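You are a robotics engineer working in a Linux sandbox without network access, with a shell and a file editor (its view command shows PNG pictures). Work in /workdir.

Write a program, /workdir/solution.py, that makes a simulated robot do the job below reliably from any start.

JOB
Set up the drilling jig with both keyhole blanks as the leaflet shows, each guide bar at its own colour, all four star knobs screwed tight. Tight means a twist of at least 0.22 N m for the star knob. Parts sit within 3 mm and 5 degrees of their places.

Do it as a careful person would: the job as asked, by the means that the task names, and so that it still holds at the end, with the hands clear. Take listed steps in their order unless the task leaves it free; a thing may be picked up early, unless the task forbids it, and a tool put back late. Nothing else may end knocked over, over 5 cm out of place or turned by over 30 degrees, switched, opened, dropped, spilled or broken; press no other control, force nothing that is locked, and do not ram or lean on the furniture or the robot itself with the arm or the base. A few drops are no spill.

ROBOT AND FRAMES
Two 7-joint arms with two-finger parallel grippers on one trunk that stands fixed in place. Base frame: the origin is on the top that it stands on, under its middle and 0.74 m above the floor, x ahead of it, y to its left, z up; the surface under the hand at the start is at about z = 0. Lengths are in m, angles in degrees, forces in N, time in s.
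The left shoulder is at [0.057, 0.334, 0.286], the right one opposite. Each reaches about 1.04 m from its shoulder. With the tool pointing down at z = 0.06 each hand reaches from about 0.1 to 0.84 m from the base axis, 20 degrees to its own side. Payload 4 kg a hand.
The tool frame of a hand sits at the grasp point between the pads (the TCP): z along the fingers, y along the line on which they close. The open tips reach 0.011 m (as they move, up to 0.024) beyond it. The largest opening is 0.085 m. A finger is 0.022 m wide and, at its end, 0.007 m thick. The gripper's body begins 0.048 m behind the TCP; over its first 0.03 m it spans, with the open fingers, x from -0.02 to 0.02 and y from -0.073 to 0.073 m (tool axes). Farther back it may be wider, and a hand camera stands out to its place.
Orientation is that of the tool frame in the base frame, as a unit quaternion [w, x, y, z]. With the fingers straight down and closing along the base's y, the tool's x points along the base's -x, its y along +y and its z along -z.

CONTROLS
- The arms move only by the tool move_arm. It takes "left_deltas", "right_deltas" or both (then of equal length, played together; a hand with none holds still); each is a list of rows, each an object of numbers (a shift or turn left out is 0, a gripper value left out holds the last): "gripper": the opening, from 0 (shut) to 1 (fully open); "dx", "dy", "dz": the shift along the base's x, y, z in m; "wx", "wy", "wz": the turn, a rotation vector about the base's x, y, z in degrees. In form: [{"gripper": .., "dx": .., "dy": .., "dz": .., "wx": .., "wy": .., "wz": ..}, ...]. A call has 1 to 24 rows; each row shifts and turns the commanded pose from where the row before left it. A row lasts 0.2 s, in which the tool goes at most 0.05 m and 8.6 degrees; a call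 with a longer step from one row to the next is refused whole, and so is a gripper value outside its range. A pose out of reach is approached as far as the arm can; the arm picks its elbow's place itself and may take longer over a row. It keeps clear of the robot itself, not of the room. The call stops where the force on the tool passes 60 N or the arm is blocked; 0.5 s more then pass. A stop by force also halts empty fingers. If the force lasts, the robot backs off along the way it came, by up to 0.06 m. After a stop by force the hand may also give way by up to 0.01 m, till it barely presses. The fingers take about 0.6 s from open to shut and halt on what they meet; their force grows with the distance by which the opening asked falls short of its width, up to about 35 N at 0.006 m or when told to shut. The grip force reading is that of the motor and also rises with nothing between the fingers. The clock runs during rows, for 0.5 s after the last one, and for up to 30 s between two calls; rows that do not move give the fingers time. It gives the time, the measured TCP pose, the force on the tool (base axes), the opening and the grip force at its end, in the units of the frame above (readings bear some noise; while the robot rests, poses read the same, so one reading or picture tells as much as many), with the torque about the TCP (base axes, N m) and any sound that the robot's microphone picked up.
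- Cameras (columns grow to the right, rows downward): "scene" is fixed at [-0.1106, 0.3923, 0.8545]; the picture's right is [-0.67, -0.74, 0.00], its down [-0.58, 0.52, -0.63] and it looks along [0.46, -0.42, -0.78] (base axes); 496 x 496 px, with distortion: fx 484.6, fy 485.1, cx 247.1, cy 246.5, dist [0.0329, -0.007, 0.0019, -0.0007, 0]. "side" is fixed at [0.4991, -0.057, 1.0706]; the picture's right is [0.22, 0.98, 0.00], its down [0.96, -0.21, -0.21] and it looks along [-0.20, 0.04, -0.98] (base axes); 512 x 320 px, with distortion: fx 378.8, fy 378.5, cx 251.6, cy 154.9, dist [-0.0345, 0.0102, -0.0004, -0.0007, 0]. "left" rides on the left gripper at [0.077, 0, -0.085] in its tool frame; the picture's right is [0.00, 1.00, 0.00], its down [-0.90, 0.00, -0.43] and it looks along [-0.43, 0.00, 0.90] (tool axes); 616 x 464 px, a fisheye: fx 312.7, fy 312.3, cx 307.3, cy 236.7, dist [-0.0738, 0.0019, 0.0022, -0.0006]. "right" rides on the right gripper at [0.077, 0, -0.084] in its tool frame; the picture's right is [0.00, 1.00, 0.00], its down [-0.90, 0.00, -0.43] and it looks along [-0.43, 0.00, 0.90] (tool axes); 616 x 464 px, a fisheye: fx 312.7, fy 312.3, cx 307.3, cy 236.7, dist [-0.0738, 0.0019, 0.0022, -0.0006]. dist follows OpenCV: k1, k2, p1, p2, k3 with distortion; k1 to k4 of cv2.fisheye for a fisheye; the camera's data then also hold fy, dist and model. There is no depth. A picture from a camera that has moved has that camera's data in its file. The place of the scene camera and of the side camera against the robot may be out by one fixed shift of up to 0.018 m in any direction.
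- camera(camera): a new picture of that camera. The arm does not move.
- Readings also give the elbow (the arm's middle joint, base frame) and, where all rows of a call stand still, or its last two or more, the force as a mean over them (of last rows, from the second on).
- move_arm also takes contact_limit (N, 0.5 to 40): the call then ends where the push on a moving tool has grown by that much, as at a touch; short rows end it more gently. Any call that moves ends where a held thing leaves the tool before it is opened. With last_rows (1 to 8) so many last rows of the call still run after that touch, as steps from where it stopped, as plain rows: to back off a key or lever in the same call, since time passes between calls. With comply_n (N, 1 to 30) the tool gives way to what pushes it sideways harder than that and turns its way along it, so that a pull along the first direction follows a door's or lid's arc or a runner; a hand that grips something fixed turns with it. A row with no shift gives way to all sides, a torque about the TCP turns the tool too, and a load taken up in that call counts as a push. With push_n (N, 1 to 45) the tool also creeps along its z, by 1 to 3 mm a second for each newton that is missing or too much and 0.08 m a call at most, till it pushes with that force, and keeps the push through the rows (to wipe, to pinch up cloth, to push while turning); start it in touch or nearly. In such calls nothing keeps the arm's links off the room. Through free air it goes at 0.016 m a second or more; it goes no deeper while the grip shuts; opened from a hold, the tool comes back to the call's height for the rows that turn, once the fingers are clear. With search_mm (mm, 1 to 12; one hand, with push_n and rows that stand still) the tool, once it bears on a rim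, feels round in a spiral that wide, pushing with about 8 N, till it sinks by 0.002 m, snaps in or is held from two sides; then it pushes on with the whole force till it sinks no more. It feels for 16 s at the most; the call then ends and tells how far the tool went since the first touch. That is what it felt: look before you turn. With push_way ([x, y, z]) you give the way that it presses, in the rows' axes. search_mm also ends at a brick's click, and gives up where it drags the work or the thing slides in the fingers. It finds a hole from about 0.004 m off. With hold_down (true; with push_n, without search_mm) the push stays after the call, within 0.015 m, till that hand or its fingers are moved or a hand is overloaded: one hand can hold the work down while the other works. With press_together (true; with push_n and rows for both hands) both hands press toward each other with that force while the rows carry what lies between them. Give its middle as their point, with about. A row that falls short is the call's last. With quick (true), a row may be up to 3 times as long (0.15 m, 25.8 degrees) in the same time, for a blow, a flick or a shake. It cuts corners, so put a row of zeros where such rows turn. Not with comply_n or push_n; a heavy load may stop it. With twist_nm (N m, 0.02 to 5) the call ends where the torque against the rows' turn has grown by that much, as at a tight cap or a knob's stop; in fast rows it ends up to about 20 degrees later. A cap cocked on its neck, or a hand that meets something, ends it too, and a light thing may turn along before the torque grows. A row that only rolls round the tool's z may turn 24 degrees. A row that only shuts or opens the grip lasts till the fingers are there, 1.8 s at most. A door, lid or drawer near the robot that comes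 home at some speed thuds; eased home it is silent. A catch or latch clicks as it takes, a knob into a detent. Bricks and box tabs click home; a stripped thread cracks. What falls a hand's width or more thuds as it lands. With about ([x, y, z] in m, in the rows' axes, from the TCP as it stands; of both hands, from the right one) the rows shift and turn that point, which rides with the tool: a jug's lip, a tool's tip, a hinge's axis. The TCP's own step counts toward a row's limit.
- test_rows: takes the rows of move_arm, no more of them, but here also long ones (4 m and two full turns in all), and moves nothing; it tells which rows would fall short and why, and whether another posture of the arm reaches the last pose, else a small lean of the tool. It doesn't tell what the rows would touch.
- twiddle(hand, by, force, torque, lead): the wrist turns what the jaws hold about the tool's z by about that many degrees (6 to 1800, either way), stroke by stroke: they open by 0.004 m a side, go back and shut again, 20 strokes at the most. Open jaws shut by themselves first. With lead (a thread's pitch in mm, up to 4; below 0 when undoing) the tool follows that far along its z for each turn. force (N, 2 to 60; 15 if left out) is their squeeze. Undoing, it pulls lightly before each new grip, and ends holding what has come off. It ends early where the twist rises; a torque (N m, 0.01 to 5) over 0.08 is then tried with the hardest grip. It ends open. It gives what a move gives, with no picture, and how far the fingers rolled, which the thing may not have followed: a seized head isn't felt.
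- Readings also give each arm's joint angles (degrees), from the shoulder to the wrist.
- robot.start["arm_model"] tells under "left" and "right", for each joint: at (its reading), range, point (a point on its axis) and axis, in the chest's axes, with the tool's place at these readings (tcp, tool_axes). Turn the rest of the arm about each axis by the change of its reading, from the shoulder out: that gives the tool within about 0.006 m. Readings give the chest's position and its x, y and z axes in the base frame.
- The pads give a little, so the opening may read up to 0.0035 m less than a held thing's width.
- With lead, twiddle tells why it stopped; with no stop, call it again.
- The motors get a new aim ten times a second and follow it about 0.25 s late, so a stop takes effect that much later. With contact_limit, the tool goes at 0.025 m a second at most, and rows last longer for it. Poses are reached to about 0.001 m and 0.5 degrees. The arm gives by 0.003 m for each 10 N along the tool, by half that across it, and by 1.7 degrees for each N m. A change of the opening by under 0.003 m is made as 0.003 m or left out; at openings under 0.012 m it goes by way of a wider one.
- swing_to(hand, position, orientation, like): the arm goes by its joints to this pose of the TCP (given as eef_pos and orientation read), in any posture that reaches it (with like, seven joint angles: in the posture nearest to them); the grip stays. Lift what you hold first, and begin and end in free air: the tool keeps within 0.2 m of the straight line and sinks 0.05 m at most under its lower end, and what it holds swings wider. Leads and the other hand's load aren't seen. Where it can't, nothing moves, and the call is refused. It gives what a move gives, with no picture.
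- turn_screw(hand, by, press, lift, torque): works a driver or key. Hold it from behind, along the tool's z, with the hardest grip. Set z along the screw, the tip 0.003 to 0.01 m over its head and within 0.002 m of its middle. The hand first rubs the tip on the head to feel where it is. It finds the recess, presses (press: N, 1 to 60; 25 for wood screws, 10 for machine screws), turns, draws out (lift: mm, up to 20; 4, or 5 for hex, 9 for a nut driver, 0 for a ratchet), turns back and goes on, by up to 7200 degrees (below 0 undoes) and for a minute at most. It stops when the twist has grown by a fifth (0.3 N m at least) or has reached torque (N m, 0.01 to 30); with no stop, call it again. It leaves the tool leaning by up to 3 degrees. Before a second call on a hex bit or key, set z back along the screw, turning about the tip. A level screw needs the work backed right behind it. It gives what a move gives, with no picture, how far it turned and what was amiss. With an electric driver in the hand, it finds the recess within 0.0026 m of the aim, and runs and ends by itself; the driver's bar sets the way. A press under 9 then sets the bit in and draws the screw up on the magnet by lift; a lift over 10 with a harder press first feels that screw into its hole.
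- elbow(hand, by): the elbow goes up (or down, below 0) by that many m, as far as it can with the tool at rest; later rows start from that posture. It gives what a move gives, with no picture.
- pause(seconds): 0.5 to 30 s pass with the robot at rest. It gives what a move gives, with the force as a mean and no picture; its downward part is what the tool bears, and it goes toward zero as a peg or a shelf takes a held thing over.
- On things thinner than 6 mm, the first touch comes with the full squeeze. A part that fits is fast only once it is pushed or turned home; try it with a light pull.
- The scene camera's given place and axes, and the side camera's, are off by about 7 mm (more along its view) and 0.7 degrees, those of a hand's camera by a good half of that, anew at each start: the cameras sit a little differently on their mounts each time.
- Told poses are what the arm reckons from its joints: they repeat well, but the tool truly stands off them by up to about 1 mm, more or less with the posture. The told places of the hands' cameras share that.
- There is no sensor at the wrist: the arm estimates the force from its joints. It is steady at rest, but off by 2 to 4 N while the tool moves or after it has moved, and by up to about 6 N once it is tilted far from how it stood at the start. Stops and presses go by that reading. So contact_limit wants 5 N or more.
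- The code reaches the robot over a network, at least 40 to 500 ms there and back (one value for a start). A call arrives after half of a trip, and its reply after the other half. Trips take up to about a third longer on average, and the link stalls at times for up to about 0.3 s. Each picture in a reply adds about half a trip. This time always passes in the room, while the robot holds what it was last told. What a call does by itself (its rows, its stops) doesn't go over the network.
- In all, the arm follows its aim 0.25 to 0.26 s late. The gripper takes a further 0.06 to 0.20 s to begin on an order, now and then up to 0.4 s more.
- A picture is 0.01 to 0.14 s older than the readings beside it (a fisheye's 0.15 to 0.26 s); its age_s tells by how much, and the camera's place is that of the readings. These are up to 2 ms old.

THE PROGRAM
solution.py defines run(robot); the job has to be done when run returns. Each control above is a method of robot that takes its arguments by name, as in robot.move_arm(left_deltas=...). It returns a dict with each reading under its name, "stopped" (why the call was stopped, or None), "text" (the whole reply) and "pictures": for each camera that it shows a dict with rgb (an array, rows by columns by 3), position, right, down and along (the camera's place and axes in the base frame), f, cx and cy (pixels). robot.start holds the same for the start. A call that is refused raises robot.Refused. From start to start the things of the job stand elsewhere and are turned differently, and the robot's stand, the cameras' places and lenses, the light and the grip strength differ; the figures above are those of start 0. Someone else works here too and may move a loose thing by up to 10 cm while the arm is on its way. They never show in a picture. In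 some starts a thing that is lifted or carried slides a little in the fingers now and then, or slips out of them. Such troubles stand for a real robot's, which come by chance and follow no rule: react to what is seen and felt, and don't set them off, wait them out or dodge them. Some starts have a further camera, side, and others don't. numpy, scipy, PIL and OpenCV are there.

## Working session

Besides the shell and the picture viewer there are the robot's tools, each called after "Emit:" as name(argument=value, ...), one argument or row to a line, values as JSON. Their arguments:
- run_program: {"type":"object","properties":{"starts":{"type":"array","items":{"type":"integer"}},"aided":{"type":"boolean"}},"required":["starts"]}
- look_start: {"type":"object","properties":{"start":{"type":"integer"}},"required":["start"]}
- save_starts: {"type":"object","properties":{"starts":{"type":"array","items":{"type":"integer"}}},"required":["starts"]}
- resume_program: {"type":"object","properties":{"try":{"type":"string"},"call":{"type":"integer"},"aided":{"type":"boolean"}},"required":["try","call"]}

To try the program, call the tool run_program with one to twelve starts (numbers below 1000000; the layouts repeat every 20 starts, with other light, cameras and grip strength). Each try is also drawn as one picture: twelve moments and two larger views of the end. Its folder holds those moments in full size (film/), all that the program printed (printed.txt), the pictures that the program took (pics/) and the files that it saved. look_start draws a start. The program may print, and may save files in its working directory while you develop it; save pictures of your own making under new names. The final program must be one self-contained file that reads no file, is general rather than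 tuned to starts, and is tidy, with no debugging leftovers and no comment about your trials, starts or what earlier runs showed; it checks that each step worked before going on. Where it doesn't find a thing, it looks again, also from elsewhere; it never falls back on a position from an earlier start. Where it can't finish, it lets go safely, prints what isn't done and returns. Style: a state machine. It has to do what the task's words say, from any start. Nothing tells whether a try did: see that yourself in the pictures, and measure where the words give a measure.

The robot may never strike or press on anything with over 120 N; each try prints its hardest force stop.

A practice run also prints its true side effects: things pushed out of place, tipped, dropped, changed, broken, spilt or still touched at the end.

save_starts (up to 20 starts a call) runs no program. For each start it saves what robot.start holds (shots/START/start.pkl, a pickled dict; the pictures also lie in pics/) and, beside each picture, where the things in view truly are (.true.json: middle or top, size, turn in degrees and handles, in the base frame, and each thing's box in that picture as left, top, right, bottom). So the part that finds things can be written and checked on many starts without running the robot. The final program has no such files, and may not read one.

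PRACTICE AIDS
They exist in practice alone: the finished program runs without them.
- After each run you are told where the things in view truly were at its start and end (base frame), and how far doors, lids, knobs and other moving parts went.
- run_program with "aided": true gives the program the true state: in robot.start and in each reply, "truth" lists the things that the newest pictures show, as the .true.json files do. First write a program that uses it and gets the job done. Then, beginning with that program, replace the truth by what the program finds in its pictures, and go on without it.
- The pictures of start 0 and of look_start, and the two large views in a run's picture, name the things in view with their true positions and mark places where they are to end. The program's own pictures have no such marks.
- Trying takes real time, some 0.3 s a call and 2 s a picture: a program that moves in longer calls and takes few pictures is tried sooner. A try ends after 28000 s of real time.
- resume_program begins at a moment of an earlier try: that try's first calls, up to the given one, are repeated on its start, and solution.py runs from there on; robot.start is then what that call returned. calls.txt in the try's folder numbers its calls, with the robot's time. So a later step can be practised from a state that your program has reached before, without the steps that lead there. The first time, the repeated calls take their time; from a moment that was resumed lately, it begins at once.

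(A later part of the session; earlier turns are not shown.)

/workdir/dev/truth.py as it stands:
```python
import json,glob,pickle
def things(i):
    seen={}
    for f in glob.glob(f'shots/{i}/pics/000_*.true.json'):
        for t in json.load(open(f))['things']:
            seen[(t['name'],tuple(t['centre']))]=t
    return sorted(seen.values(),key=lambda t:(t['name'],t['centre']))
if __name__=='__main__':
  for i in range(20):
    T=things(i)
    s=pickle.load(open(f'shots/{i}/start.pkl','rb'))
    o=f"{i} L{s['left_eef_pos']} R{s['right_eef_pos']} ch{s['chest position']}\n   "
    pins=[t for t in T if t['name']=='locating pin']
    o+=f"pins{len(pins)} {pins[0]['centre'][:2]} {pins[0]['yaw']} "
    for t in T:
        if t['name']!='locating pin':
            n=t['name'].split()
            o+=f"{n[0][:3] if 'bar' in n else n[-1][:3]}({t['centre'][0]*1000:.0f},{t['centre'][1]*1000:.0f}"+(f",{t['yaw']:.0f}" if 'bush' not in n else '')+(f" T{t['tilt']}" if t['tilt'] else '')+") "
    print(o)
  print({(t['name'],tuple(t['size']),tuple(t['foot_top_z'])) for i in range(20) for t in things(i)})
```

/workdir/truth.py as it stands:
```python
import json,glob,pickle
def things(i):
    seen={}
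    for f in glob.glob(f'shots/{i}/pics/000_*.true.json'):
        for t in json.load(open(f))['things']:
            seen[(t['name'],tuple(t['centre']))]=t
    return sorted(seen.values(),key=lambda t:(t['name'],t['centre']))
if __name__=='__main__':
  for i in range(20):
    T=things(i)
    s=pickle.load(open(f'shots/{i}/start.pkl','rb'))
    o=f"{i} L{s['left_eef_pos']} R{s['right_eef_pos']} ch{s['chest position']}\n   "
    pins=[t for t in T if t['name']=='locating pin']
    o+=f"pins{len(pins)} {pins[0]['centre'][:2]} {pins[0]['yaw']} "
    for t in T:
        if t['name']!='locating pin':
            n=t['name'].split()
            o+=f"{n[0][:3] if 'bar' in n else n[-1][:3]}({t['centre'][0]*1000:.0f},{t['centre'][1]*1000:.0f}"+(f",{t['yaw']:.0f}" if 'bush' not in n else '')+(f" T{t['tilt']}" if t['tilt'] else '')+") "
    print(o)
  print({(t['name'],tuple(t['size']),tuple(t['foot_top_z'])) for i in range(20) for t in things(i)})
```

```bash
cd /workdir && cat src/3_picture.py src/4_finding.py
```

```text
# ---------------------------------------------------------------- pictures

Fit = namedtuple("Fit", "pose score count")


def ramp(value, low, high):
    return np.clip((value - low) / (high - low), 0, 1)


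class Picture:
    """One picture, with its camera's pose corrected by the mount found in calibration."""

    def __init__(self, data, mount=np.eye(4), grey=np.zeros(3), hand=()):
        axes = Rotation.from_matrix(np.array([data["right"], data["down"], data["along"]]).T)
        self.told = pose(data["position"], axes.as_matrix())
        self.T = self.told @ mount
        self.focal = np.array([data["f"], data.get("fy", data["f"])])
        self.centre = np.array([data["cx"], data["cy"]])
        self.dist = list(data.get("dist", [])) + [0.0] * 5
        self.fisheye = data.get("model") == "fisheye"
        self.image = cv2.GaussianBlur(np.asarray(data["rgb"], np.float32), (0, 0), 0.7)
        self.grey = grey            # the log colour of neutral grey in this camera
        self.hand = list(hand)      # the boxes of the hand that stand in the picture
        self._classes = None

    @property
    def eye(self):
        return self.T[:3, 3]

    def project(self, points):
        x, y, z = np.moveaxis((points - self.eye) @ self.T[:3, :3], -1, 0)
        k = self.dist
        if self.fisheye:
            r = np.hypot(x, y) + 1e-12
            a = np.arctan2(r, z)
            scale = a * np.polyval([k[3], k[2], k[1], k[0], 1], a * a) / r
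            u, v = x * scale, y * scale
        else:
            x, y = np.clip([x / np.maximum(z, 1e-3), y / np.maximum(z, 1e-3)], -1.5, 1.5)
            r2 = x * x + y * y
            scale = np.polyval([k[4], k[1], k[0], 1], r2)
            u = x * scale + 2 * k[2] * x * y + k[3] * (r2 + 2 * x * x)
            v = y * scale + 2 * k[3] * x * y + k[2] * (r2 + 2 * y * y)
        return np.stack([u, v], axis=-1) * self.focal + self.centre

    def shows(self, points, blockers=()):
        """Which points lie in the picture and are covered neither by the hand nor by `blockers`."""
        pixel = self.project(points)
        size = np.array(self.image.shape[1::-1])
        seen = ((pixel > 3) & (pixel < size - 4)).all(axis=-1)
        if self.fisheye:
            seen &= np.linalg.norm((pixel - self.centre) / self.focal, axis=-1) < 0.94
        for box in self.hand + list(blockers):
            seen &= ~box.hides(self.eye, points)
        return seen

    def sample(self, image, pixels):
        pixels = pixels.astype(np.float32)
        return cv2.remap(image, pixels[..., 0], pixels[..., 1], cv2.INTER_LINEAR, borderMode=cv2.BORDER_REPLICATE)

    def colour_at(self, points):
        """The median log colour at those of the points that are in view."""
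        pixels = self.project(points[self.shows(points)])
        return np.median(np.log(self.sample(self.image, pixels[None])[0] + 6), axis=0)

    def share(self, colour, points):
        return self.sample(self.classes()[colour], self.project(points)[None]).mean()

    def regrade(self, grey):
        self.grey, self._classes = grey, None

    def classes(self):
        """How much each pixel belongs to each colour class; also its log brightness against the mat."""
        if self._classes is None:
            log = np.log(self.image + 6) - self.grey
            red, blue = log[..., 0] - log[..., 1], log[..., 2] - log[..., 1]
            warm, light = red - blue, log.mean(axis=2)
            mat = (warm < -0.07) & (warm > -0.35) & (self.image[..., 2] > 30)
            light = light - np.median(light[mat] if mat.any() else light)
            hue = cv2.GaussianBlur(warm, (0, 0), 1.0)
            gold = ramp(-blue, 0.5, 0.8) * ramp(-red, -0.8, -0.6)
            glare = cv2.dilate(gold, np.ones((7, 7))) * ramp(light, 0.2, 0.45) * ramp(-blue, 0.1, 0.25)
            self._classes = {
                "red": ramp(red, 0.5, 0.75),
                "blue": ramp(-warm, 0.42, 0.62),
                "wood": ramp(warm, 0.1, 0.24) * ramp(-red, -0.6, -0.45) * ramp(blue, -0.7, -0.5),
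                "gold": np.maximum(gold, glare),
                "paper": ramp(light, 0.2, 0.45) * ramp(warm, -0.1, -0.02),
                "dark": ramp(hue, -0.09, 0.0) * ramp(-hue, -0.26, -0.16) * ramp(-light, -0.2, 0.1),
                "mat": ramp(-hue, 0.03, 0.08) * ramp(hue, -0.42, -0.32),
                "light": light,
                "warm": warm,
            }
        return self._classes

    def find_edges(self, edges, T, reach, blockers=()):
        """For the model's edge points in view: those points, the pixel of the nearby edge, its normal, and whether there is one."""
        points, normals = apply(T, edges.points), edges.normals @ T[:3, :3].T
        facing = (normals * unit(self.eye - points)).sum(axis=1) > 0.03
        use = self.shows(points, blockers) & ~(edges.walled & facing)
        points, normals = points[use], normals[use]
        if not use.any():
            return points, points[:, :2], points[:, :2], use[use]
        pixel = self.project(points)
        along = self.project(points + MM * np.cross(T[:3, 2], normals)) - pixel
        across = unit(along[:, ::-1] * [1, -1])
        across *= np.sign(((self.project(points + MM * normals) - pixel) * across).sum(axis=1))[:, None]
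        steps = np.arange(-reach - 1.5, reach + 1.51, 0.5)
        profile = self.sample(self.image, pixel[:, None] + steps[:, None] * across[:, None])
        profile = (profile * edges.tones[use][:, None]).sum(axis=2)
        drop, steps = profile[:, :-4] - profile[:, 4:], steps[2:-2]
        best = (drop * (1 - 0.4 * (steps / steps[-1]) ** 2))[:, 1:-1].argmax(axis=1) + 1
        before, peak, after = (drop[np.arange(len(best)), best + i] for i in (-1, 0, 1))
        offset = steps[best] + 0.25 * (before - after) / np.minimum(before - 2 * peak + after, -1e-6)
        found = (peak > 4) & (np.abs(offset - steps[best]) < 0.6)
        return edges.points[use], pixel + np.where(found, offset, 0)[:, None] * across, across, found

    def misfit(self, marks, T):
        points, pixel, across, found = marks
        return ((self.project(apply(T, points)) - pixel) * across).sum(axis=1)[found]

    def fit(self, edges, start, spread, reaches=(7, 4, 2, 2), blockers=(), frame=None):
        """Move a model from `start` on to the edges in the picture.

        `spread` says how freely it may shift and turn in its own axes, or in those of `frame`.
        """
        frame = start if frame is None else frame
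        spread, step, inside = np.asarray(spread, float), np.zeros(6), inverse(frame) @ start

        def moved(by):
            return nudged(frame, by) @ inside

        for reach in reaches:
            marks = self.find_edges(edges, moved(step), reach, blockers)
            if marks[3].sum() < 6:
                return Fit(start, 0.0, len(marks[3]))
            slope = np.stack([self.misfit(marks, moved(step + 1e-5 * axis)) for axis in np.eye(6)], axis=1)
            error = self.misfit(marks, moved(step))
            slope = (slope - error[:, None]) / 1e-5
            change = np.zeros(6)
            for _ in range(6):
                weight = 2.0 / (1 + ((error + slope @ change) / max(0.4, reach / 4)) ** 2)
                change = np.linalg.solve((slope.T * weight) @ slope + np.diag(spread ** -2),
                                         -(slope.T * weight) @ error - step / spread ** 2)
            step += change
        good = np.abs(self.misfit(marks, moved(step))) < 1.0
        return Fit(moved(step), good.sum() / len(marks[3]), len(marks[3]))


class Grid:
    """A level, square lattice of points; index (i, j) runs along the base's x and y."""

    def __init__(self, centre, half, pitch):
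        self.pitch, count = pitch, int(half / pitch)
        self.corner = np.asarray(centre[:2]) - count * pitch
        line = np.arange(2 * count + 1) * pitch
        self.xy = self.corner + np.stack(np.meshgrid(line, line, indexing="ij"), axis=-1)

    def points(self, z):
        return np.dstack([self.xy, np.full(self.xy.shape[:2], z)])

    def lay(self, picture, z, *colours, blockers=()):
        """The picture's colour classes as they fall on the plane at height z, then where it shows that plane."""
        points = self.points(z)
        pixels = picture.project(points)
        return [picture.sample(picture.classes()[colour], pixels) for colour in colours] + [picture.shows(points, blockers)]

    def stencil(self, outlines, yaw, half):
        """A kernel that is 1 inside the turned outlines."""
        count = int(half * MM / self.pitch) + 1
        kernel = np.zeros((2 * count + 1,) * 2, np.uint8)
        for outline in outlines:
            corners = outline @ turn(z=yaw)[:2, :2].T * MM / self.pitch + count
            cv2.fillPoly(kernel, [np.round(corners[:, ::-1] * 16).astype(np.int32)], 1, shift=4)
        return kernel.astype(np.float32)

    def match(self, layers, yaws):
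        """Slide and turn a pattern over the lattice; gives the best score and turn at each point.

        Each layer is a map of +1, -1 or 0 (unseen), the outlines where it should be +1, and those where it should be -1.
        """
        half = max(np.linalg.norm(outline, axis=1).max() for _, on, off in layers for outline in on + off)
        scores = []
        for yaw in yaws:
            score = 0
            for signs, on, off in layers:
                inside = self.stencil(on, yaw, half)
                outside = self.stencil(off, yaw, half) * (1 - inside)
                kernel = inside / inside.sum() - outside / outside.sum()
                score = score + cv2.filter2D(signs, -1, kernel, borderType=cv2.BORDER_CONSTANT)
            scores.append(score / (2 * len(layers)))
        return np.max(scores, axis=0), yaws[np.argmax(scores, axis=0)]

    def trace(self, picture, z, outline, yaws, blockers=()):
        """Like match, by how well the picture's edges run along an outline, whichever of their sides is the lighter."""
        light, warm, seen = self.lay(picture, z, "light", "warm", blockers=blockers)
        blur = 0.9 * np.linalg.norm(self.points(z).mean(axis=(0, 1)) - picture.eye) / picture.focal[0] / self.pitch
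        slopes = [(ndimage.gaussian_filter(layer, blur, order=(1, 0)) + 1j * ndimage.gaussian_filter(layer, blur, order=(0, 1)))
                  * blur for layer in (light, warm)]
        field = sum(slope ** 2 for slope in slopes) / (sum(np.abs(slope) ** 2 for slope in slopes) + 0.02 ** 2) * seen
        edges, count = outline_edges(outline, 0, LIGHT, pitch=0.25), int(np.abs(outline).max() * 1.2 * MM / self.pitch) + 2
        scores = []
        for yaw in yaws:
            points, normals = apply(turn(z=yaw), edges.points), apply(turn(z=yaw), edges.normals)
            kernel = np.zeros((2 * count + 1,) * 2, complex)
            np.add.at(kernel, tuple(np.round(points[:, :2] / self.pitch).astype(int).T + count),
                      (normals[:, 0] + 1j * normals[:, 1]) ** 2 / len(points))
            scores.append(sum(cv2.filter2D(part(field), -1, part(kernel)) for part in (np.real, np.imag)))
        return np.max(scores, axis=0), yaws[np.argmax(scores, axis=0)]

    def peaks(self, score, yaw, least, spacing):
        """Scores and poses of the local maxima, best first."""
        tops = np.argwhere((score > least) & (score == ndimage.maximum_filter(score, 5)))
        kept = []
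        for i, j in sorted(tops, key=lambda top: -score[tuple(top)]):
            T = planar(*self.xy[i, j], yaw[i, j])
            if all(apart(T, other) > spacing for _, other in kept):
                kept.append((float(score[i, j]), T))
        return kept


def signed(share, seen):
    return ((2 * share - 1) * seen).astype(np.float32)


# ---------------------------------------------------------------- finding things

def spot_plate(picture, grid):
    """Scores and rough poses of the plate, from its red and blue patches."""
    *shares, seen = grid.lay(picture, PLATE_TOP * MM, *ROW)
    layers = [(signed(share, seen), [patch for c, patch in PATCHES if c == colour], [rectangle(45, 130, x)])
              for share, (colour, x) in zip(shares, ROW.items())]
    return grid.peaks(*grid.match(layers, np.arange(0, 360, 5) * DEG), 0.35, 0.1)[:1]


def measure_plate(picture, near):
    """The plate's pose in a hand camera's picture, with no trust in the camera's mount."""
    for _, rough in spot_plate(picture, Grid(near[:2, 3], 0.22, 2 * MM)):
        fit = picture.fit(PLATE.edges, rough, [10 * MM] * 3 + [0.015, 0.015, 0.1], (14, 8, 4, 2, 2), placed(STUD_SOLIDS, rough))
        if fit.score > 0.55 and fit.count > 100:
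            return fit.pose
    return None


def solve_mount(views):
    """The camera's true place on its mount, and the plate's pose, from pictures of the plate around the wrist's axis."""
    marks = [picture.find_edges(PLATE.edges, T, 2, placed(STUD_SOLIDS, T)) for picture, T in views]
    first = views[0][1]
    start = planar(*first[:2, 3], heading(first))
    spread = np.array([3 * MM] * 3 + [0.005] * 3 + [1, 1, 0.5 * MM, 0.0015, 0.0015, 1])

    def errors(step, softness):
        result = []
        for (picture, _), mark in zip(views, marks):
            picture.T = nudged(picture.told, step[:6])
            result.append(picture.misfit(mark, nudged(start, step[6:])))
        result = np.concatenate(result)
        return np.r_[np.sign(result) * np.sqrt(np.log1p((result / softness) ** 2)) * softness, step / spread]

    step = np.zeros(12)
    for softness in (10, 2, 0.5):
        step = optimize.least_squares(errors, step, x_scale=MM, args=(softness,)).x
    return nudged(np.eye(4), step[:6]), nudged(start, step[6:]), np.median(np.abs(errors(step, 10)[:-12]))


def mosaic(pictures, points, colour, blockers=()):
    """How much of a colour the pictures show at each point, the steepest views counting most; 0 where none shows it."""
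    total = weights = 1e-9
    for picture in pictures:
        weight = picture.shows(points, blockers) * unit(picture.eye - points)[..., 2] ** 8
        total = total + weight * picture.sample(picture.classes()[colour], picture.project(points))
        weights = weights + weight
    return (total - 1e-9) / weights


def find_leaflets(pictures, plate, blockers):
    """Boxes for what leans along the wall, from the long white margins at their feet."""
    xs, ys = np.arange(190, 280, 2.0), np.arange(-1000, 1000, 3.0)
    points = apply(plate, np.stack(np.meshgrid(xs, ys, [0], indexing="ij"), axis=-1)[:, :, 0] * MM)
    paper = mosaic(pictures, points, "paper", blockers) > 0.5
    covered = mosaic(pictures, points, "mat", blockers) < 0.5
    spans = {}
    for row in range(len(xs) - 2):
        for (stretch,) in ndimage.find_objects(ndimage.label(covered[row] & covered[row + 2])[0]):
            white, ends = ys[stretch][paper[row, stretch]], ys[stretch][[0, -1]]
            if len(white) > 20:     # a leaflet may go on where the pictures end
                ends = np.where(np.abs(ends) > 990, ends, np.clip(ends, white[0] - 25, white[-1] + 25))
                spans.setdefault(np.digitize(white.mean(), (-300, 300)), []).append((xs[row], *ends))
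    boxes = []
    for rows in spans.values():
        (foot, _, _), (_, low, high) = rows[0], rows[min(4, len(rows) - 1)]
        box = Box.span((0, 335), (low - 3, high + 3), (-150, 0))
        boxes.append(box.at(plate @ shift(foot * MM - 2 * MM) @ LEAFLET_LEAN))
    return boxes


def spot(kind, picture, grid, level, blockers, least):
    """Scores and rough poses of the things of a kind that stand at this level."""
    share, seen = grid.lay(picture, level + kind.height, kind.colour, blockers=blockers)
    outline = circle(14) if kind is KNOB else kind.outline
    layers = [(signed(share, seen), [outline], [widened(outline, 7)])]
    yaws = np.zeros(1) if kind in (BUSH, KNOB) else np.arange(0, kind.period - 1e-6, 4 * DEG)
    spacing = 0.9 * np.ptp(outline, axis=0).min() * MM
    return [(score, shift(z=level) @ T) for score, T in grid.peaks(*grid.match(layers, yaws), least, spacing)]


def silhouette_fit(kind, picture, place, rest):
    """Slide and turn a small round part, in one of its resting poses, until its outline covers its colour best."""
    half = int(0.04 * picture.focal[0] / np.linalg.norm(place - picture.eye))
    corner = picture.project(place + 0.01 * UP) - half
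    pixels = corner + np.stack(np.meshgrid(*[np.arange(0, 2 * half, 0.5)] * 2), axis=-1)
    share = picture.sample(picture.classes()[kind.colour], pixels)
    rims = [box.rims() for box in kind.solids]

    def cover(T):
        mask = np.zeros(share.shape, np.uint8)
        for rim in rims:
            hull = cv2.convexHull(np.round((picture.project(apply(T, rim)) - corner) * 32).astype(np.int32))
            cv2.fillConvexPoly(mask, hull, 1, shift=4)
        return mask

    def gain(step):
        return (2 * share - 1)[cover(planar(*step, z=place[2]) @ rest) > 0].sum()

    lying = abs(rest[2, 2]) < 0.5
    best = max((np.r_[place[:2], yaw] for yaw in np.arange(0, 360, 20 if lying else 360) * DEG), key=gain)
    for size in (3, 1.5, 0.7, 0.3):
        moves = [sign * size * np.array(move) for sign in (1, -1) for move in [(MM, 0, 0), (0, MM, 0), (0, 0, 4 * DEG)][:2 + lying]]
        for _ in range(6):
            better = max([best] + [best + move for move in moves], key=gain)
            if better is best:
                break
            best = better
    T = planar(*best, z=place[2]) @ rest
    mask = cover(T)
    near = cv2.dilate(mask, np.ones((half // 4 * 2 + 1,) * 2, np.uint8))
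    return Fit(T, float(share[mask > 0].sum() / (mask.sum() + share[near > mask].sum())), int(mask.sum()))


def traced(kind, picture, T, within):
    """The pose near T at which the top of a small upright part follows the picture's edges best."""
    grid = Grid(T[:3, 3], within + 0.022, 0.4 * MM)
    score, yaw = grid.trace(picture, T[2, 3] + kind.height, kind.outline, np.arange(0, kind.period or DEG, 2.5 * DEG))
    score[np.linalg.norm(grid.xy - T[:2, 3], axis=2) > within] = 0
    top = np.unravel_index(score.argmax(), score.shape)
    weight = np.maximum(score - 0.85 * score[top], 0) * (np.linalg.norm(grid.xy - grid.xy[top], axis=2) < 2 * MM) + 1e-12
    x, y = np.tensordot(weight, grid.xy, 2) / weight.sum()
    spin = wrap(yaw[top] - heading(T), kind.period) if kind.period else 0.0
    return Fit(planar(x, y, heading(T) + spin, T[2, 3]), score[top], len(kind.outline))


def measure(kind, picture, T, within, blockers=()):
    """The exact pose of an upright thing that rests at most about `within` from T."""
    if kind is KNOB:
        return traced(kind, picture, T, within)
    reach = round(np.clip(within * picture.focal[0] / np.linalg.norm(T[:3, 3] - picture.eye), 4, 9))
    spread = [within, within, 0.6 * MM if kind.period else 0.05 * MM, 0.002, 0.002, 0.1 if kind.period else 1e-4]
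    return picture.fit(kind.edges, T, spread, (reach, 4, 2, 2), blockers)


def find_pins(picture, block):
    """The pins that stand in the block: their tops are not wooden."""
    poses = [block @ shift(x * MM, y * MM, PIN_BLOCK.height - PIN_SINK * MM) for x, y in PIN_SEATS]
    return [T for T in poses if shows_pin(picture, T)]


def shows_pin(picture, T):
    top = apply(T, np.c_[circle(1.5 * MM, corners=8), np.full(8, PIN.height)])
    return picture.shows(top).all() and picture.share("wood", top) < 0.5


def examine(kind, picture, place, blockers):
    """The exact poses of the things of a kind that a close picture shows round a place, the nearest first."""
    level = RACK_TOP * MM if kind is BLANK else 0.0
    poses = []
    if kind in (BUSH, KNOB):
        for _, T in spot(kind, picture, Grid(place, 0.14, MM), level, blockers, 0.35):
            top = traced(kind, picture, T, 8 * MM)
            side = silhouette_fit(kind, picture, T[:3, 3], RESTS[kind][LYING])
            if np.linalg.norm(T[:2, 3] - place[:2]) < 0.02: note(f"   {kind.name} at {mm(T[:2, 3])} {_:.2f} top {top.score:.2f} side {side.score:.2f}")  # DEV
            if top.score > (0.55 if kind is KNOB else 0.75):
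                poses.append(measure(kind, picture, top.pose, 2 * MM).pose)
            elif side.score > 0.75:
                poses.append(side.pose)
    else:
        for _, T in spot(kind, picture, Grid(place, 0.22, 2 * MM), level, blockers, 0.55):
            fit = max((measure(kind, picture, T @ turn(z=yaw), 6 * MM, blockers) for yaw in (0, np.pi)),
                      key=lambda fit: fit.score)
            note(f"   {kind.name} {show(fit.pose)} {_:.2f} edge {fit.score:.2f} {fit.count}")  # DEV
            if fit.score > 0.6 and fit.count > 0.25 * len(kind.edges.points):
                poses.append(fit.pose)
    return sorted(poses, key=lambda T: apart(T, pose(place)))


class Clutter:
    """Low things on the table: for each sort, where on a grid they stand and how high they are."""

    def __init__(self, grid, sorts):
        self.grid = grid
        self.sorts = [((ndimage.distance_transform_edt(~np.pad(taken, 1, constant_values=True)) - 0.5) * grid.pitch, top)
                      for taken, top in sorts]

    def distances(self, points):
        """The least distance from the points to each sort of thing."""
        index = ((points[:, :2] - self.grid.corner) / self.grid.pitch + 1).T
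        return [np.hypot(np.maximum(ndimage.map_coordinates(gaps, index, order=1, mode="nearest"), 0),
                         np.maximum(points[:, 2] - top, 0)).min() for gaps, top in self.sorts]


# Colour class: two heights between which such things have upright sides, and their top.
CLUTTER_HEIGHTS = {"wood": (1, 10, 19), "red": (20, 29, 29), "blue": (20, 29, 29), "gold": (8, 15, 21)}


def clutter_round(picture, centre, known):
    """The coloured things round a place, other than those in the `known` boxes, and what the picture doesn't show."""
    grid, known = Grid(centre, 0.2, 1.25 * MM), [box.grown(MM) for box in known]
    sorts = [(~picture.shows(grid.points(0.01)), LOW_THINGS)]
    for colour, (low, high, top) in CLUTTER_HEIGHTS.items():
        laid = [grid.lay(picture, z * MM, colour, blockers=known) for z in (low, high)]
        taken = np.all([(share > 0.5) & seen for share, seen in laid], axis=0)
        sorts.append((ndimage.binary_opening(taken, np.ones((3, 3))), top * MM))
    return Clutter(grid, sorts)


def not_bare(picture, known):
    """All that a picture doesn't show to be bare mat."""
    grid = Grid(picture.eye, 0.3, 2.5 * MM)
    mat, seen = grid.lay(picture, 0.0, "mat", blockers=known)
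    return Clutter(grid, [(ndimage.binary_opening(mat < 0.5, np.ones((2, 2))) | ~seen, LOW_THINGS)])
```

```bash
cd /workdir && cat build.py && ls dev && cat dev/mock.py && cat dev/lib.py && ls runs
```

```text
import sys,glob,re,pickle
src=''.join(open(f).read() for f in sorted(glob.glob('src/*.py')))
if sys.argv[1:]==['final']:
    out=''.join(l for l in src.splitlines(True) if not l.rstrip().endswith('# DEV'))
else:
    res=open(sys.argv[1],'rb').read() if sys.argv[1:] else None
    if res: print('resume at call',pickle.loads(res)['n'])
    out=src+open('dev/devhead.py').read()+f'RESUME = {res!r}\n'+open('dev/devtail.py').read()
compile(out,'solution.py','exec'); open('solution.py','w').write(out)
ba.py
ba2.py
ba3.py
base0.py
cam.py
devhead.py
devtail.py
e1.py
e2.py
e3.py
he0.npy
lg
lib.py
main_survey.py
mock.py
ov.py
sub.py
t1.py
t10.py
t11.py
t12.py
t13.py
t14.py
t15.py
t16.py
t17.py
t2.py
t3.py
t4.py
t5.py
t6.py
t7.py
t8.py
t9.py
truth.py
import sys;sys.path.insert(0,'dev')
from lib import *
class Mock:
    class Refused(Exception): pass
    def __init__(s,i):
        s.start=start(i); s.cell=None; s.calls=0; s.q={}
    def out(s,arm,T,q,g=None):
        x,y,z,w=Rotation.from_matrix(T[:3,:3]).as_quat(); n=arm.name; s.calls+=1
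        r={n+'_eef_pos':T[:3,3].tolist(),n+'_orientation':[w,x,y,z],n+'_joint angles':(q/DEG).tolist(),'stopped':None}
        if g is not None: r[n+'_opening']=g*0.085
        return r
    def arm(s,n): return [a for a in s.cell.arms if a.name==n][0]
    def swing_to(s,hand,position,orientation,like):
        a=s.arm(hand); w,*v=orientation
        return s.out(a,pose(position,Rotation.from_quat(v+[w]).as_matrix()),np.array(like)*DEG)
    def move_arm(s,**k):
        n='left' if 'left_deltas' in k else 'right'; a=s.arm(n); T=a.T; g=None
        for r in k[n+'_deltas']:
            T=pose(T[:3,3]+[r['dx'],r['dy'],r['dz']],(turn(r['wx']*DEG,r['wy']*DEG,r['wz']*DEG)@T)[:3,:3]); g=r.get('gripper',g)
        return s.out(a,T,a.joints+wrap(a.posture(T).joints-a.joints),g)
def mock_cell(i,run=None,plate=None):
    m=Mock(i); c=Cell(m); m.cell=c; c.look=lambda: None
    if run:
        d=pickle.load(open(f'runs/{run}/cal.pkl','rb')); c.plate=d['plate']; c.found=[Box(*b) for b in d['leaflets']]
    for a in c.arms: a.calibrated=True; a.plate=c.plate
    return c
import sys,time,glob,json,pickle,os;sys.path.insert(0,'dev')
from cam import save,grid as tile
import truth
def start(i): return pickle.load(open(f'shots/{i}/start.pkl','rb'))
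exec(''.join(open(f).read() for f in sorted(glob.glob('src/*.py'))))
exec(open('dev/devhead.py').read())
np.set_printoptions(suppress=True,precision=3,linewidth=170)
def data(f):
    p=json.load(open(f[:-4]+'.json')); p['rgb']=cv2.imread(f)[...,::-1].copy(); return p
def clsim(p):
    c=p.classes(); im=np.zeros(p.image.shape,np.float32)+np.clip(60+50*c['light'],0,255)[...,None]
    for k,col in dict(paper=(255,255,255),wood=(160,110,60),red=(255,0,0),blue=(0,60,255),gold=(255,255,0)).items():
        im=im*(1-c[k][...,None])+c[k][...,None]*np.array(col)
    return im.astype(np.uint8)
def album(run):
    cal=pickle.load(open(f'runs/{run}/cal.pkl','rb')); out=[]
    for f in sorted(glob.glob(f'runs/{run}/pics/*_*t.png')):
        if '/000_' in f: continue
        n='left' if 'left' in f else 'right'; d=data(f); p=Picture(d,cal['mount'][n],cal['grey'][n])
        tool=p.told@inverse(pose(CAMERA_AT,np.array([[0,1,0],[-.9026,0,-.4305],[-.4305,0,.9026]]).T))
        p.hand=placed(finger_boxes(0.085)+[PALM],tool); p.file=f; out.append(p)
    return cal['plate'],out
CAM_IN_TOOL=pose(CAMERA_AT,np.array([[0,1,0],[-.9026,0,-.4305],[-.4305,0,.9026]]).T)
def tool_of(p): return p.told@inverse(CAM_IN_TOOL)
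def pic(run,name,opening=0.085):
    cal=pickle.load(open(f'runs/{run}/cal.pkl','rb')); f=glob.glob(f'runs/{run}/pics/{name}*.png')[0]
    n='left' if 'left' in f else 'right'; p=Picture(data(f),cal['mount'][n],cal['grey'][n]); p.file=f
    p.hand=placed(finger_boxes(opening)+[PALM],tool_of(p)); p.plate=cal['arms'][n]['plate']; return p
def crop(p,P,half,k,*pts,gain=1.0):
    c=p.project(np.asarray(P,float)); o=np.round(c-half)
    u=(np.arange(2*half*k)+0.5)/k-0.5; px=o+np.stack(np.meshgrid(u,u),-1)
    im=cv2.remap(data(p.file)['rgb'],px[...,0].astype(np.float32),px[...,1].astype(np.float32),cv2.INTER_CUBIC)
    im=np.clip(im*gain,0,255).astype(np.uint8)
    for q,col in zip(pts,[(0,255,0),(255,255,0),(0,255,255),(255,0,255)]*3):
        for a in ((p.project(q)-o+0.5)*k-0.5): cv2.circle(im,tuple(np.round(a).astype(int)),1,col,-1)
    return im
def ring(T,r,x,y,z): return apply(T,np.c_[circle(r,x,y),np.full(24,z)]*MM)
002_start5
003_start0
004_start0
005_start0
006_start0
007_start0
008_start0
009_start1
009_start3
009_start5
009_start6
010_start0
011_start0
012_start0
013_start0
013_start5
014_start5
015_start5
016_start0
016_start1
016_start14
016_start18
016_start2
016_start3
016_start4
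016_start5
016_start6
016_start7
016_start8
016_start9
017_start3
017_start9
018_start3
018_start9
```

```bash
cd /workdir && cat dev/devhead.py dev/devtail.py dev/sub.py dev/lg && python3 truth.py | head -80
```

```text
# DEVTOOLS
import pickle, time, os
LOG = []
def note(*a): print(*a)
def quiet():
    global note, print
    import builtins
    f = open('notes.txt', 'w')
    def note(*a): builtins.print(*a, file=f, flush=True)
    def print(*a, **k): builtins.print(*a, **k) if k else note(*a)
def mm(v): return '[' + ' '.join(f'{x * 1e3:.1f}' for x in np.ravel(v)) + ']'
def show(T): return mm(T[:3, 3]) + '[' + ' '.join(f'{x / DEG:.1f}' for x in rotation_between(np.eye(4), T)) + ']'
class Logged:
    def __init__(s, robot):
        s.r = robot; s.start = robot.start; s.Refused = robot.Refused; s.n = 0; s.f = open('log.txt', 'w')
    def __getattr__(s, name):
        def call(**k):
            s.n += 1
            d = {a: (f"{len(v)}rows " + ' '.join(f"{q}={sum(r.get(q, 0) for r in v) * (1e3 if q[0] == 'd' else 1):.1f}" for q in ROW_KEYS) + f" g={v[0].get('gripper')}" if a.endswith('deltas') else np.round(v, 3).tolist() if isinstance(v, (list, float)) else v) for a, v in k.items()}
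            try: r = getattr(s.r, name)(**k)
            except s.Refused as e:
                print(s.n, name, d, 'REFUSED', e, file=s.f, flush=True); raise
            h = k.get('hand') or k.get('camera') or ('left' if 'left_deltas' in k else 'right' if 'right_deltas' in k else getattr(s, '__dict__').get('h', 'left')); s.h = h
            if name not in ('pause', 'camera') and h + '_eef_pos' in r:
                extra = ' | '.join(l for l in r['text'].split('\n') if not l.split(':')[0].strip() in r and l.strip())
                print(s.n, f"t={r['clock']}", name, d, '->', mm(r[h + '_eef_pos']), 'F', r[h + '_wrist_force'], 'M', r[h + '_ft_torque'], 'open', r[h + '_opening'], 'q', r[h + '_joint angles'], extra, file=s.f, flush=True)
            elif name == 'camera': print(s.n, 'camera', h, file=s.f, flush=True)
            return r
        return call

def checkpoint(job, state):
    if state in (State.NEXT_STEP,) or SAVE_ALL:
        r = job.robot
        job.robot = job.cell.robot = None
        for a in job.cell.arms: a.robot = None
        album = job.album
        for p in album: p._classes = None
        try:
            s = job.sighting; job.sighting = None
            d = dict(n=r.n, state=state.name, todo=len(job.todo), plate=job.cell.plate, leaflets=[(b.T, b.half) for b in job.cell.leaflets],
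                     arms={a.name: dict(mount=a.mount, grey=a.grey, plate=a.plate, parked=a.parked, calibrated=a.calibrated) for a in job.cell.arms},
                     arm=job.cell.arm.name, mount={a.name: a.mount for a in job.cell.arms}, grey={a.name: a.grey for a in job.cell.arms})
            pickle.dump(d, open('cal.pkl', 'wb')); pickle.dump(d, open(f'ck{len(LEAFLET_STEPS) - len(job.todo):02d}.pkl', 'wb'))
        finally:
            job.robot = job.cell.robot = r; job.sighting = s
            for a in job.cell.arms: a.robot = r
SAVE_ALL = False

def run(robot):
    t0 = time.process_time()
    robot = Logged(robot); quiet()
    job = Job(robot)
    if RESUME:
        d = pickle.loads(RESUME); c = job.cell
        robot.n = d['n']; c.plate, c.leaflets = d['plate'], [Box(*b) for b in d['leaflets']]
        for a in c.arms:
            a.__dict__.update(d['arms'][a.name])
            if a.name == d['arm']: c.arm = a
        while len(job.todo) > d['todo']:
            s = job.todo.pop(0); c.jig = c.jig + placed(s.kind.solids, s.seat)
        job.run(State.SURVEY)
    else:
        job.run()
    import builtins; builtins.print('left', len(job.todo), 'cpu', round(time.process_time() - t0))
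def sub(f,a,b,n=1):
    import glob
    f=glob.glob('/workdir/src/'+f+'*')[0] if '/' not in f else f
    s=open(f).read(); assert s.count(a)>=1,(f,a); assert n==0 or s.count(a)==1,('many',f,a); open(f,'w').write(s.replace(a,b))
#!/bin/bash
# lg RUN FROM TO
awk -v a=$2 -v b=$3 '$1>=a && $1<=b' runs/$1/log.txt | sed -E "s/ (d[xyz]|w[xyz])=-?0\.[0-4]//g; s/ g=None//; s/ q \[[^]]*\] ?/ /; s/ M \[[^]]*\]//; s/move_arm //; s/_deltas//; s/'orientation'.*\}//; s/[{}',]//g" | cut -c1-${4:-220}
0 L[0.4617, 0.2865, 0.2831] R[0.3692, -0.0724, 0.3263] ch[0.0001, -0.0, 0.2859]
   pins6 [0.462, 0.039] -90.0 str(209,-243,91) str(270,-265,-89) blu(342,-250,-90) bus(304,-213) bus(414,299) bus(437,-312) bus(561,-274) bla(300,183,-90) bla(300,307,90) red(390,-255,-90) 
1 L[0.4252, 0.3391, 0.2715] R[0.3748, -0.0251, 0.2759] ch[-0.0001, -0.0001, 0.2858]
   pins6 [0.412, 0.089] -90.0 str(167,-192,-87) str(226,-225,-87) blu(290,-184,-83) bus(132,-3) bus(374,81) bus(380,131) bus(416,321) bla(250,233,-90) bla(250,357,90) red(346,-213,-89) 
2 L[0.5194, 0.5045, 0.2867] R[0.3748, -0.0347, 0.3258] ch[0.0001, 0.0001, 0.2857]
   pins6 [0.462, 0.139] -90.0 str(75,-170,132) str(242,-192,78) blu(326,-197,-78) bus(171,-40) bus(261,-55) bus(371,-36) bus(435,333) bla(300,283,-90) bla(300,407,90) red(399,-158,-84) 
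3 L[0.4588, 0.5018, 0.2745] R[0.3763, -0.0114, 0.3259] ch[0.0001, 0.0, 0.2858]
   pins6 [0.462, 0.139] -90.0 str(149,-174,-101) str(230,-176,-96) blu(337,-148,-92) bus(439,-134) bus(439,111 T90) bus(440,-55) bus(504,-150) bla(300,283,-90) bla(300,407,90) red(397,-163,-92) 
4 L[0.3863, 0.2486, 0.3588] R[0.447, -0.1065, 0.2664] ch[0.0, -0.0001, 0.2858]
   pins6 [0.412, 0.039] -90.0 str(20,-233,177) str(160,-280,-96) blu(282,-233,-91) bus(124,-143) bus(427,166) bus(451,4) bus(459,211) bla(250,183,-90) bla(250,307,90) red(373,-369,-68) 
5 L[0.4865, 0.5233, 0.3141] R[0.3758, 0.0128, 0.3192] ch[-0.0001, -0.0, 0.2859]
   pins6 [0.462, 0.139] -90.0 str(157,-179,-25) str(282,-150,-90) blu(340,-170,-95) bus(138,-4) bus(424,191) bus(440,-192) bus(440,349) bla(300,283,-90) bla(300,407,90) red(396,-161,-91) 
6 L[0.5363, 0.491, 0.2733] R[0.376, -0.0115, 0.3148] ch[-0.0001, -0.0002, 0.2857]
   pins6 [0.354, 0.054] -135.0 str(-52,198,-164) str(-14,98,-137) blu(52,-94,-137) bus(181,-165) bus(351,18) bus(387,161) bus(496,119) bla(342,271,-135) bla(429,358,45) red(110,-115,-142) 
7 L[0.4303, 0.1625, 0.2685] R[0.4681, -0.2756, 0.3409] ch[-0.0002, -0.0, 0.2861]
   pins6 [0.462, -0.061] -90.0 str(71,-231,-179) str(238,-384,-72) blu(333,-345,-91) bus(177,-89) bus(379,-462) bus(409,54) bus(514,-252 T90) bla(300,83,-90) bla(300,207,90) red(391,-331,-90) 
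8 L[0.4025, 0.4805, 0.3127] R[0.3756, 0.0206, 0.3609] ch[-0.0, -0.0001, 0.2858]
   pins6 [0.462, 0.439] -90.0 str(86,162,66) str(272,162,-87) blu(337,135,-93) bus(159,320) bus(179,275) bus(423,372) bus(572,61) bla(300,583,-90) bla(300,707,90) red(386,163,-93) 
9 L[0.4087, 0.2117, 0.3493] R[0.359, -0.1119, 0.3549] ch[-0.0, 0.0, 0.2858]
   pins6 [0.462, 0.039] -90.0 str(112,-199,-167) str(260,-268,-100) blu(335,-337,93) bus(181,14) bus(200,-30) bus(428,-382) bus(432,-68) bla(300,183,-90) bla(300,307,90) red(385,-274,-90) 
10 L[0.4722, 0.4806, 0.3558] R[0.3752, 0.0144, 0.33] ch[0.0, 0.0001, 0.2857]
   pins6 [0.462, 0.139] -90.0 str(66,-148,-128) str(243,-173,-65) blu(342,-150,-90) bus(189,160) bus(333,-28) bus(409,-321) bus(427,194) bla(300,283,-90) bla(300,407,90) red(398,-186,-80) 
11 L[0.3832, 0.2539, 0.359] R[0.3639, -0.0933, 0.3615] ch[-0.0, -0.0, 0.2859]
   pins6 [0.462, 0.039] -90.0 str(175,-310,-86) str(275,-283,-86) blu(340,-290,-82) bus(167,-178) bus(419,236) bus(425,-34) bus(558,-227) bla(300,183,-90) bla(300,307,90) red(407,-253,-89) 
12 L[0.3405, 0.1582, 0.3682] R[0.445, -0.1144, 0.2695] ch[0.0001, -0.0001, 0.2857]
   pins6 [0.412, -0.011] -90.0 str(97,-96,97) str(415,-331,-80) blu(293,-300,-87) bus(191,-267) bus(375,127) bus(376,23) bus(383,-22) bla(250,133,-90) bla(250,257,90) red(339,-301,-91) 
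13 L[0.3985, 0.3695, 0.3237] R[0.3752, -0.0253, 0.3319] ch[-0.0, -0.0, 0.2859]
   pins6 [0.462, 0.139] -90.0 str(170,-174,-138) str(287,-135,-91) blu(335,-142,-92) bus(171,134) bus(431,134) bus(456,81) bus(488,329) bla(300,283,-90) bla(300,407,90) red(382,-150,-90) 
14 L[0.4628, 0.5732, 0.2715] R[0.3752, 0.0245, 0.3128] ch[0.0001, 0.0, 0.2857]
   pins6 [0.462, 0.139] -90.0 str(141,-192,34) str(269,-172,-93) blu(342,-150,-90) bus(137,56) bus(276,229 T90) bus(342,-29) bus(424,268) bla(300,283,-90) bla(300,407,90) red(399,-157,-83) 
15 L[0.4549, 0.297, 0.3662] R[0.4414, -0.1287, 0.2714] ch[0.0, -0.0001, 0.2857]
   pins6 [0.462, 0.039] -90.0 str(179,-268,82) str(272,-239,-97) blu(337,-268,-96) bus(165,86) bus(416,-177) bus(465,-349) bus(493,-2) bla(300,183,-90) bla(300,307,90) red(394,-308,91) 
16 L[0.4079, 0.3587, 0.271] R[0.3758, 0.0138, 0.2864] ch[-0.0001, -0.0001, 0.2856]
   pins6 [0.412, 0.089] -90.0 str(112,-175,140) str(232,-200,-90) blu(281,-223,-86) bus(368,173) bus(378,119) bus(428,-82) bus(441,40) bla(250,233,-90) bla(250,357,90) red(343,-198,-83) 
17 L[0.3865, 0.2493, 0.2986] R[0.3637, -0.0944, 0.3577] ch[0.0001, -0.0001, 0.2858]
   pins6 [0.462, 0.039] -90.0 str(67,-167,52) str(220,-250,-90) blu(315,-279,-107) bus(178,-156) bus(368,110) bus(465,-16) bus(497,-273) bla(300,183,-90) bla(300,307,90) red(418,-290,-68) 
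18 L[0.4477, 0.1056, 0.2865] R[0.4107, -0.2064, 0.352] ch[-0.0002, 0.0001, 0.2857]
   pins6 [0.462, -0.061] -90.0 str(166,-204,97) str(207,-408,157) blu(342,-374,-88) bus(424,-172) bus(455,-260) bus(518,-281) bus(606,-371) bla(300,83,-90) bla(300,207,90) red(404,-365,-81) 
19 L[0.448, 0.3072, 0.2876] R[0.3629, -0.0987, 0.3663] ch[-0.0, -0.0, 0.2857]
   pins6 [0.462, 0.039] -90.0 str(62,-168,-47) str(184,-169,-88) blu(339,-281,-89) bus(182,3) bus(258,-233) bus(474,174) bus(515,-205) bla(300,183,-90) bla(300,307,90) red(390,-284,-86) 
{('blue guide bar', (0.19, 0.024, 0.029), (0.0, 0.029)), ('keyhole blank', (0.106, 0.16, 0.01), (0.018, 0.028)), ('drill bush', (0.016, 0.016, 0.021), (0.0, 0.021)), ('drill bush', (0.016, 0.016, 0.021), (-0.004, 0.019)), ('locating pin', (0.008, 0.008, 0.046), (0.005, 0.051)), ('backing strip', (0.19, 0.03, 0.01), (0.0, 0.01)), ('red guide bar', (0.19, 0.024, 0.029), (0.0, 0.029)), ('drill bush', (0.016, 0.016, 0.021), (-0.002, 0.018))}
```

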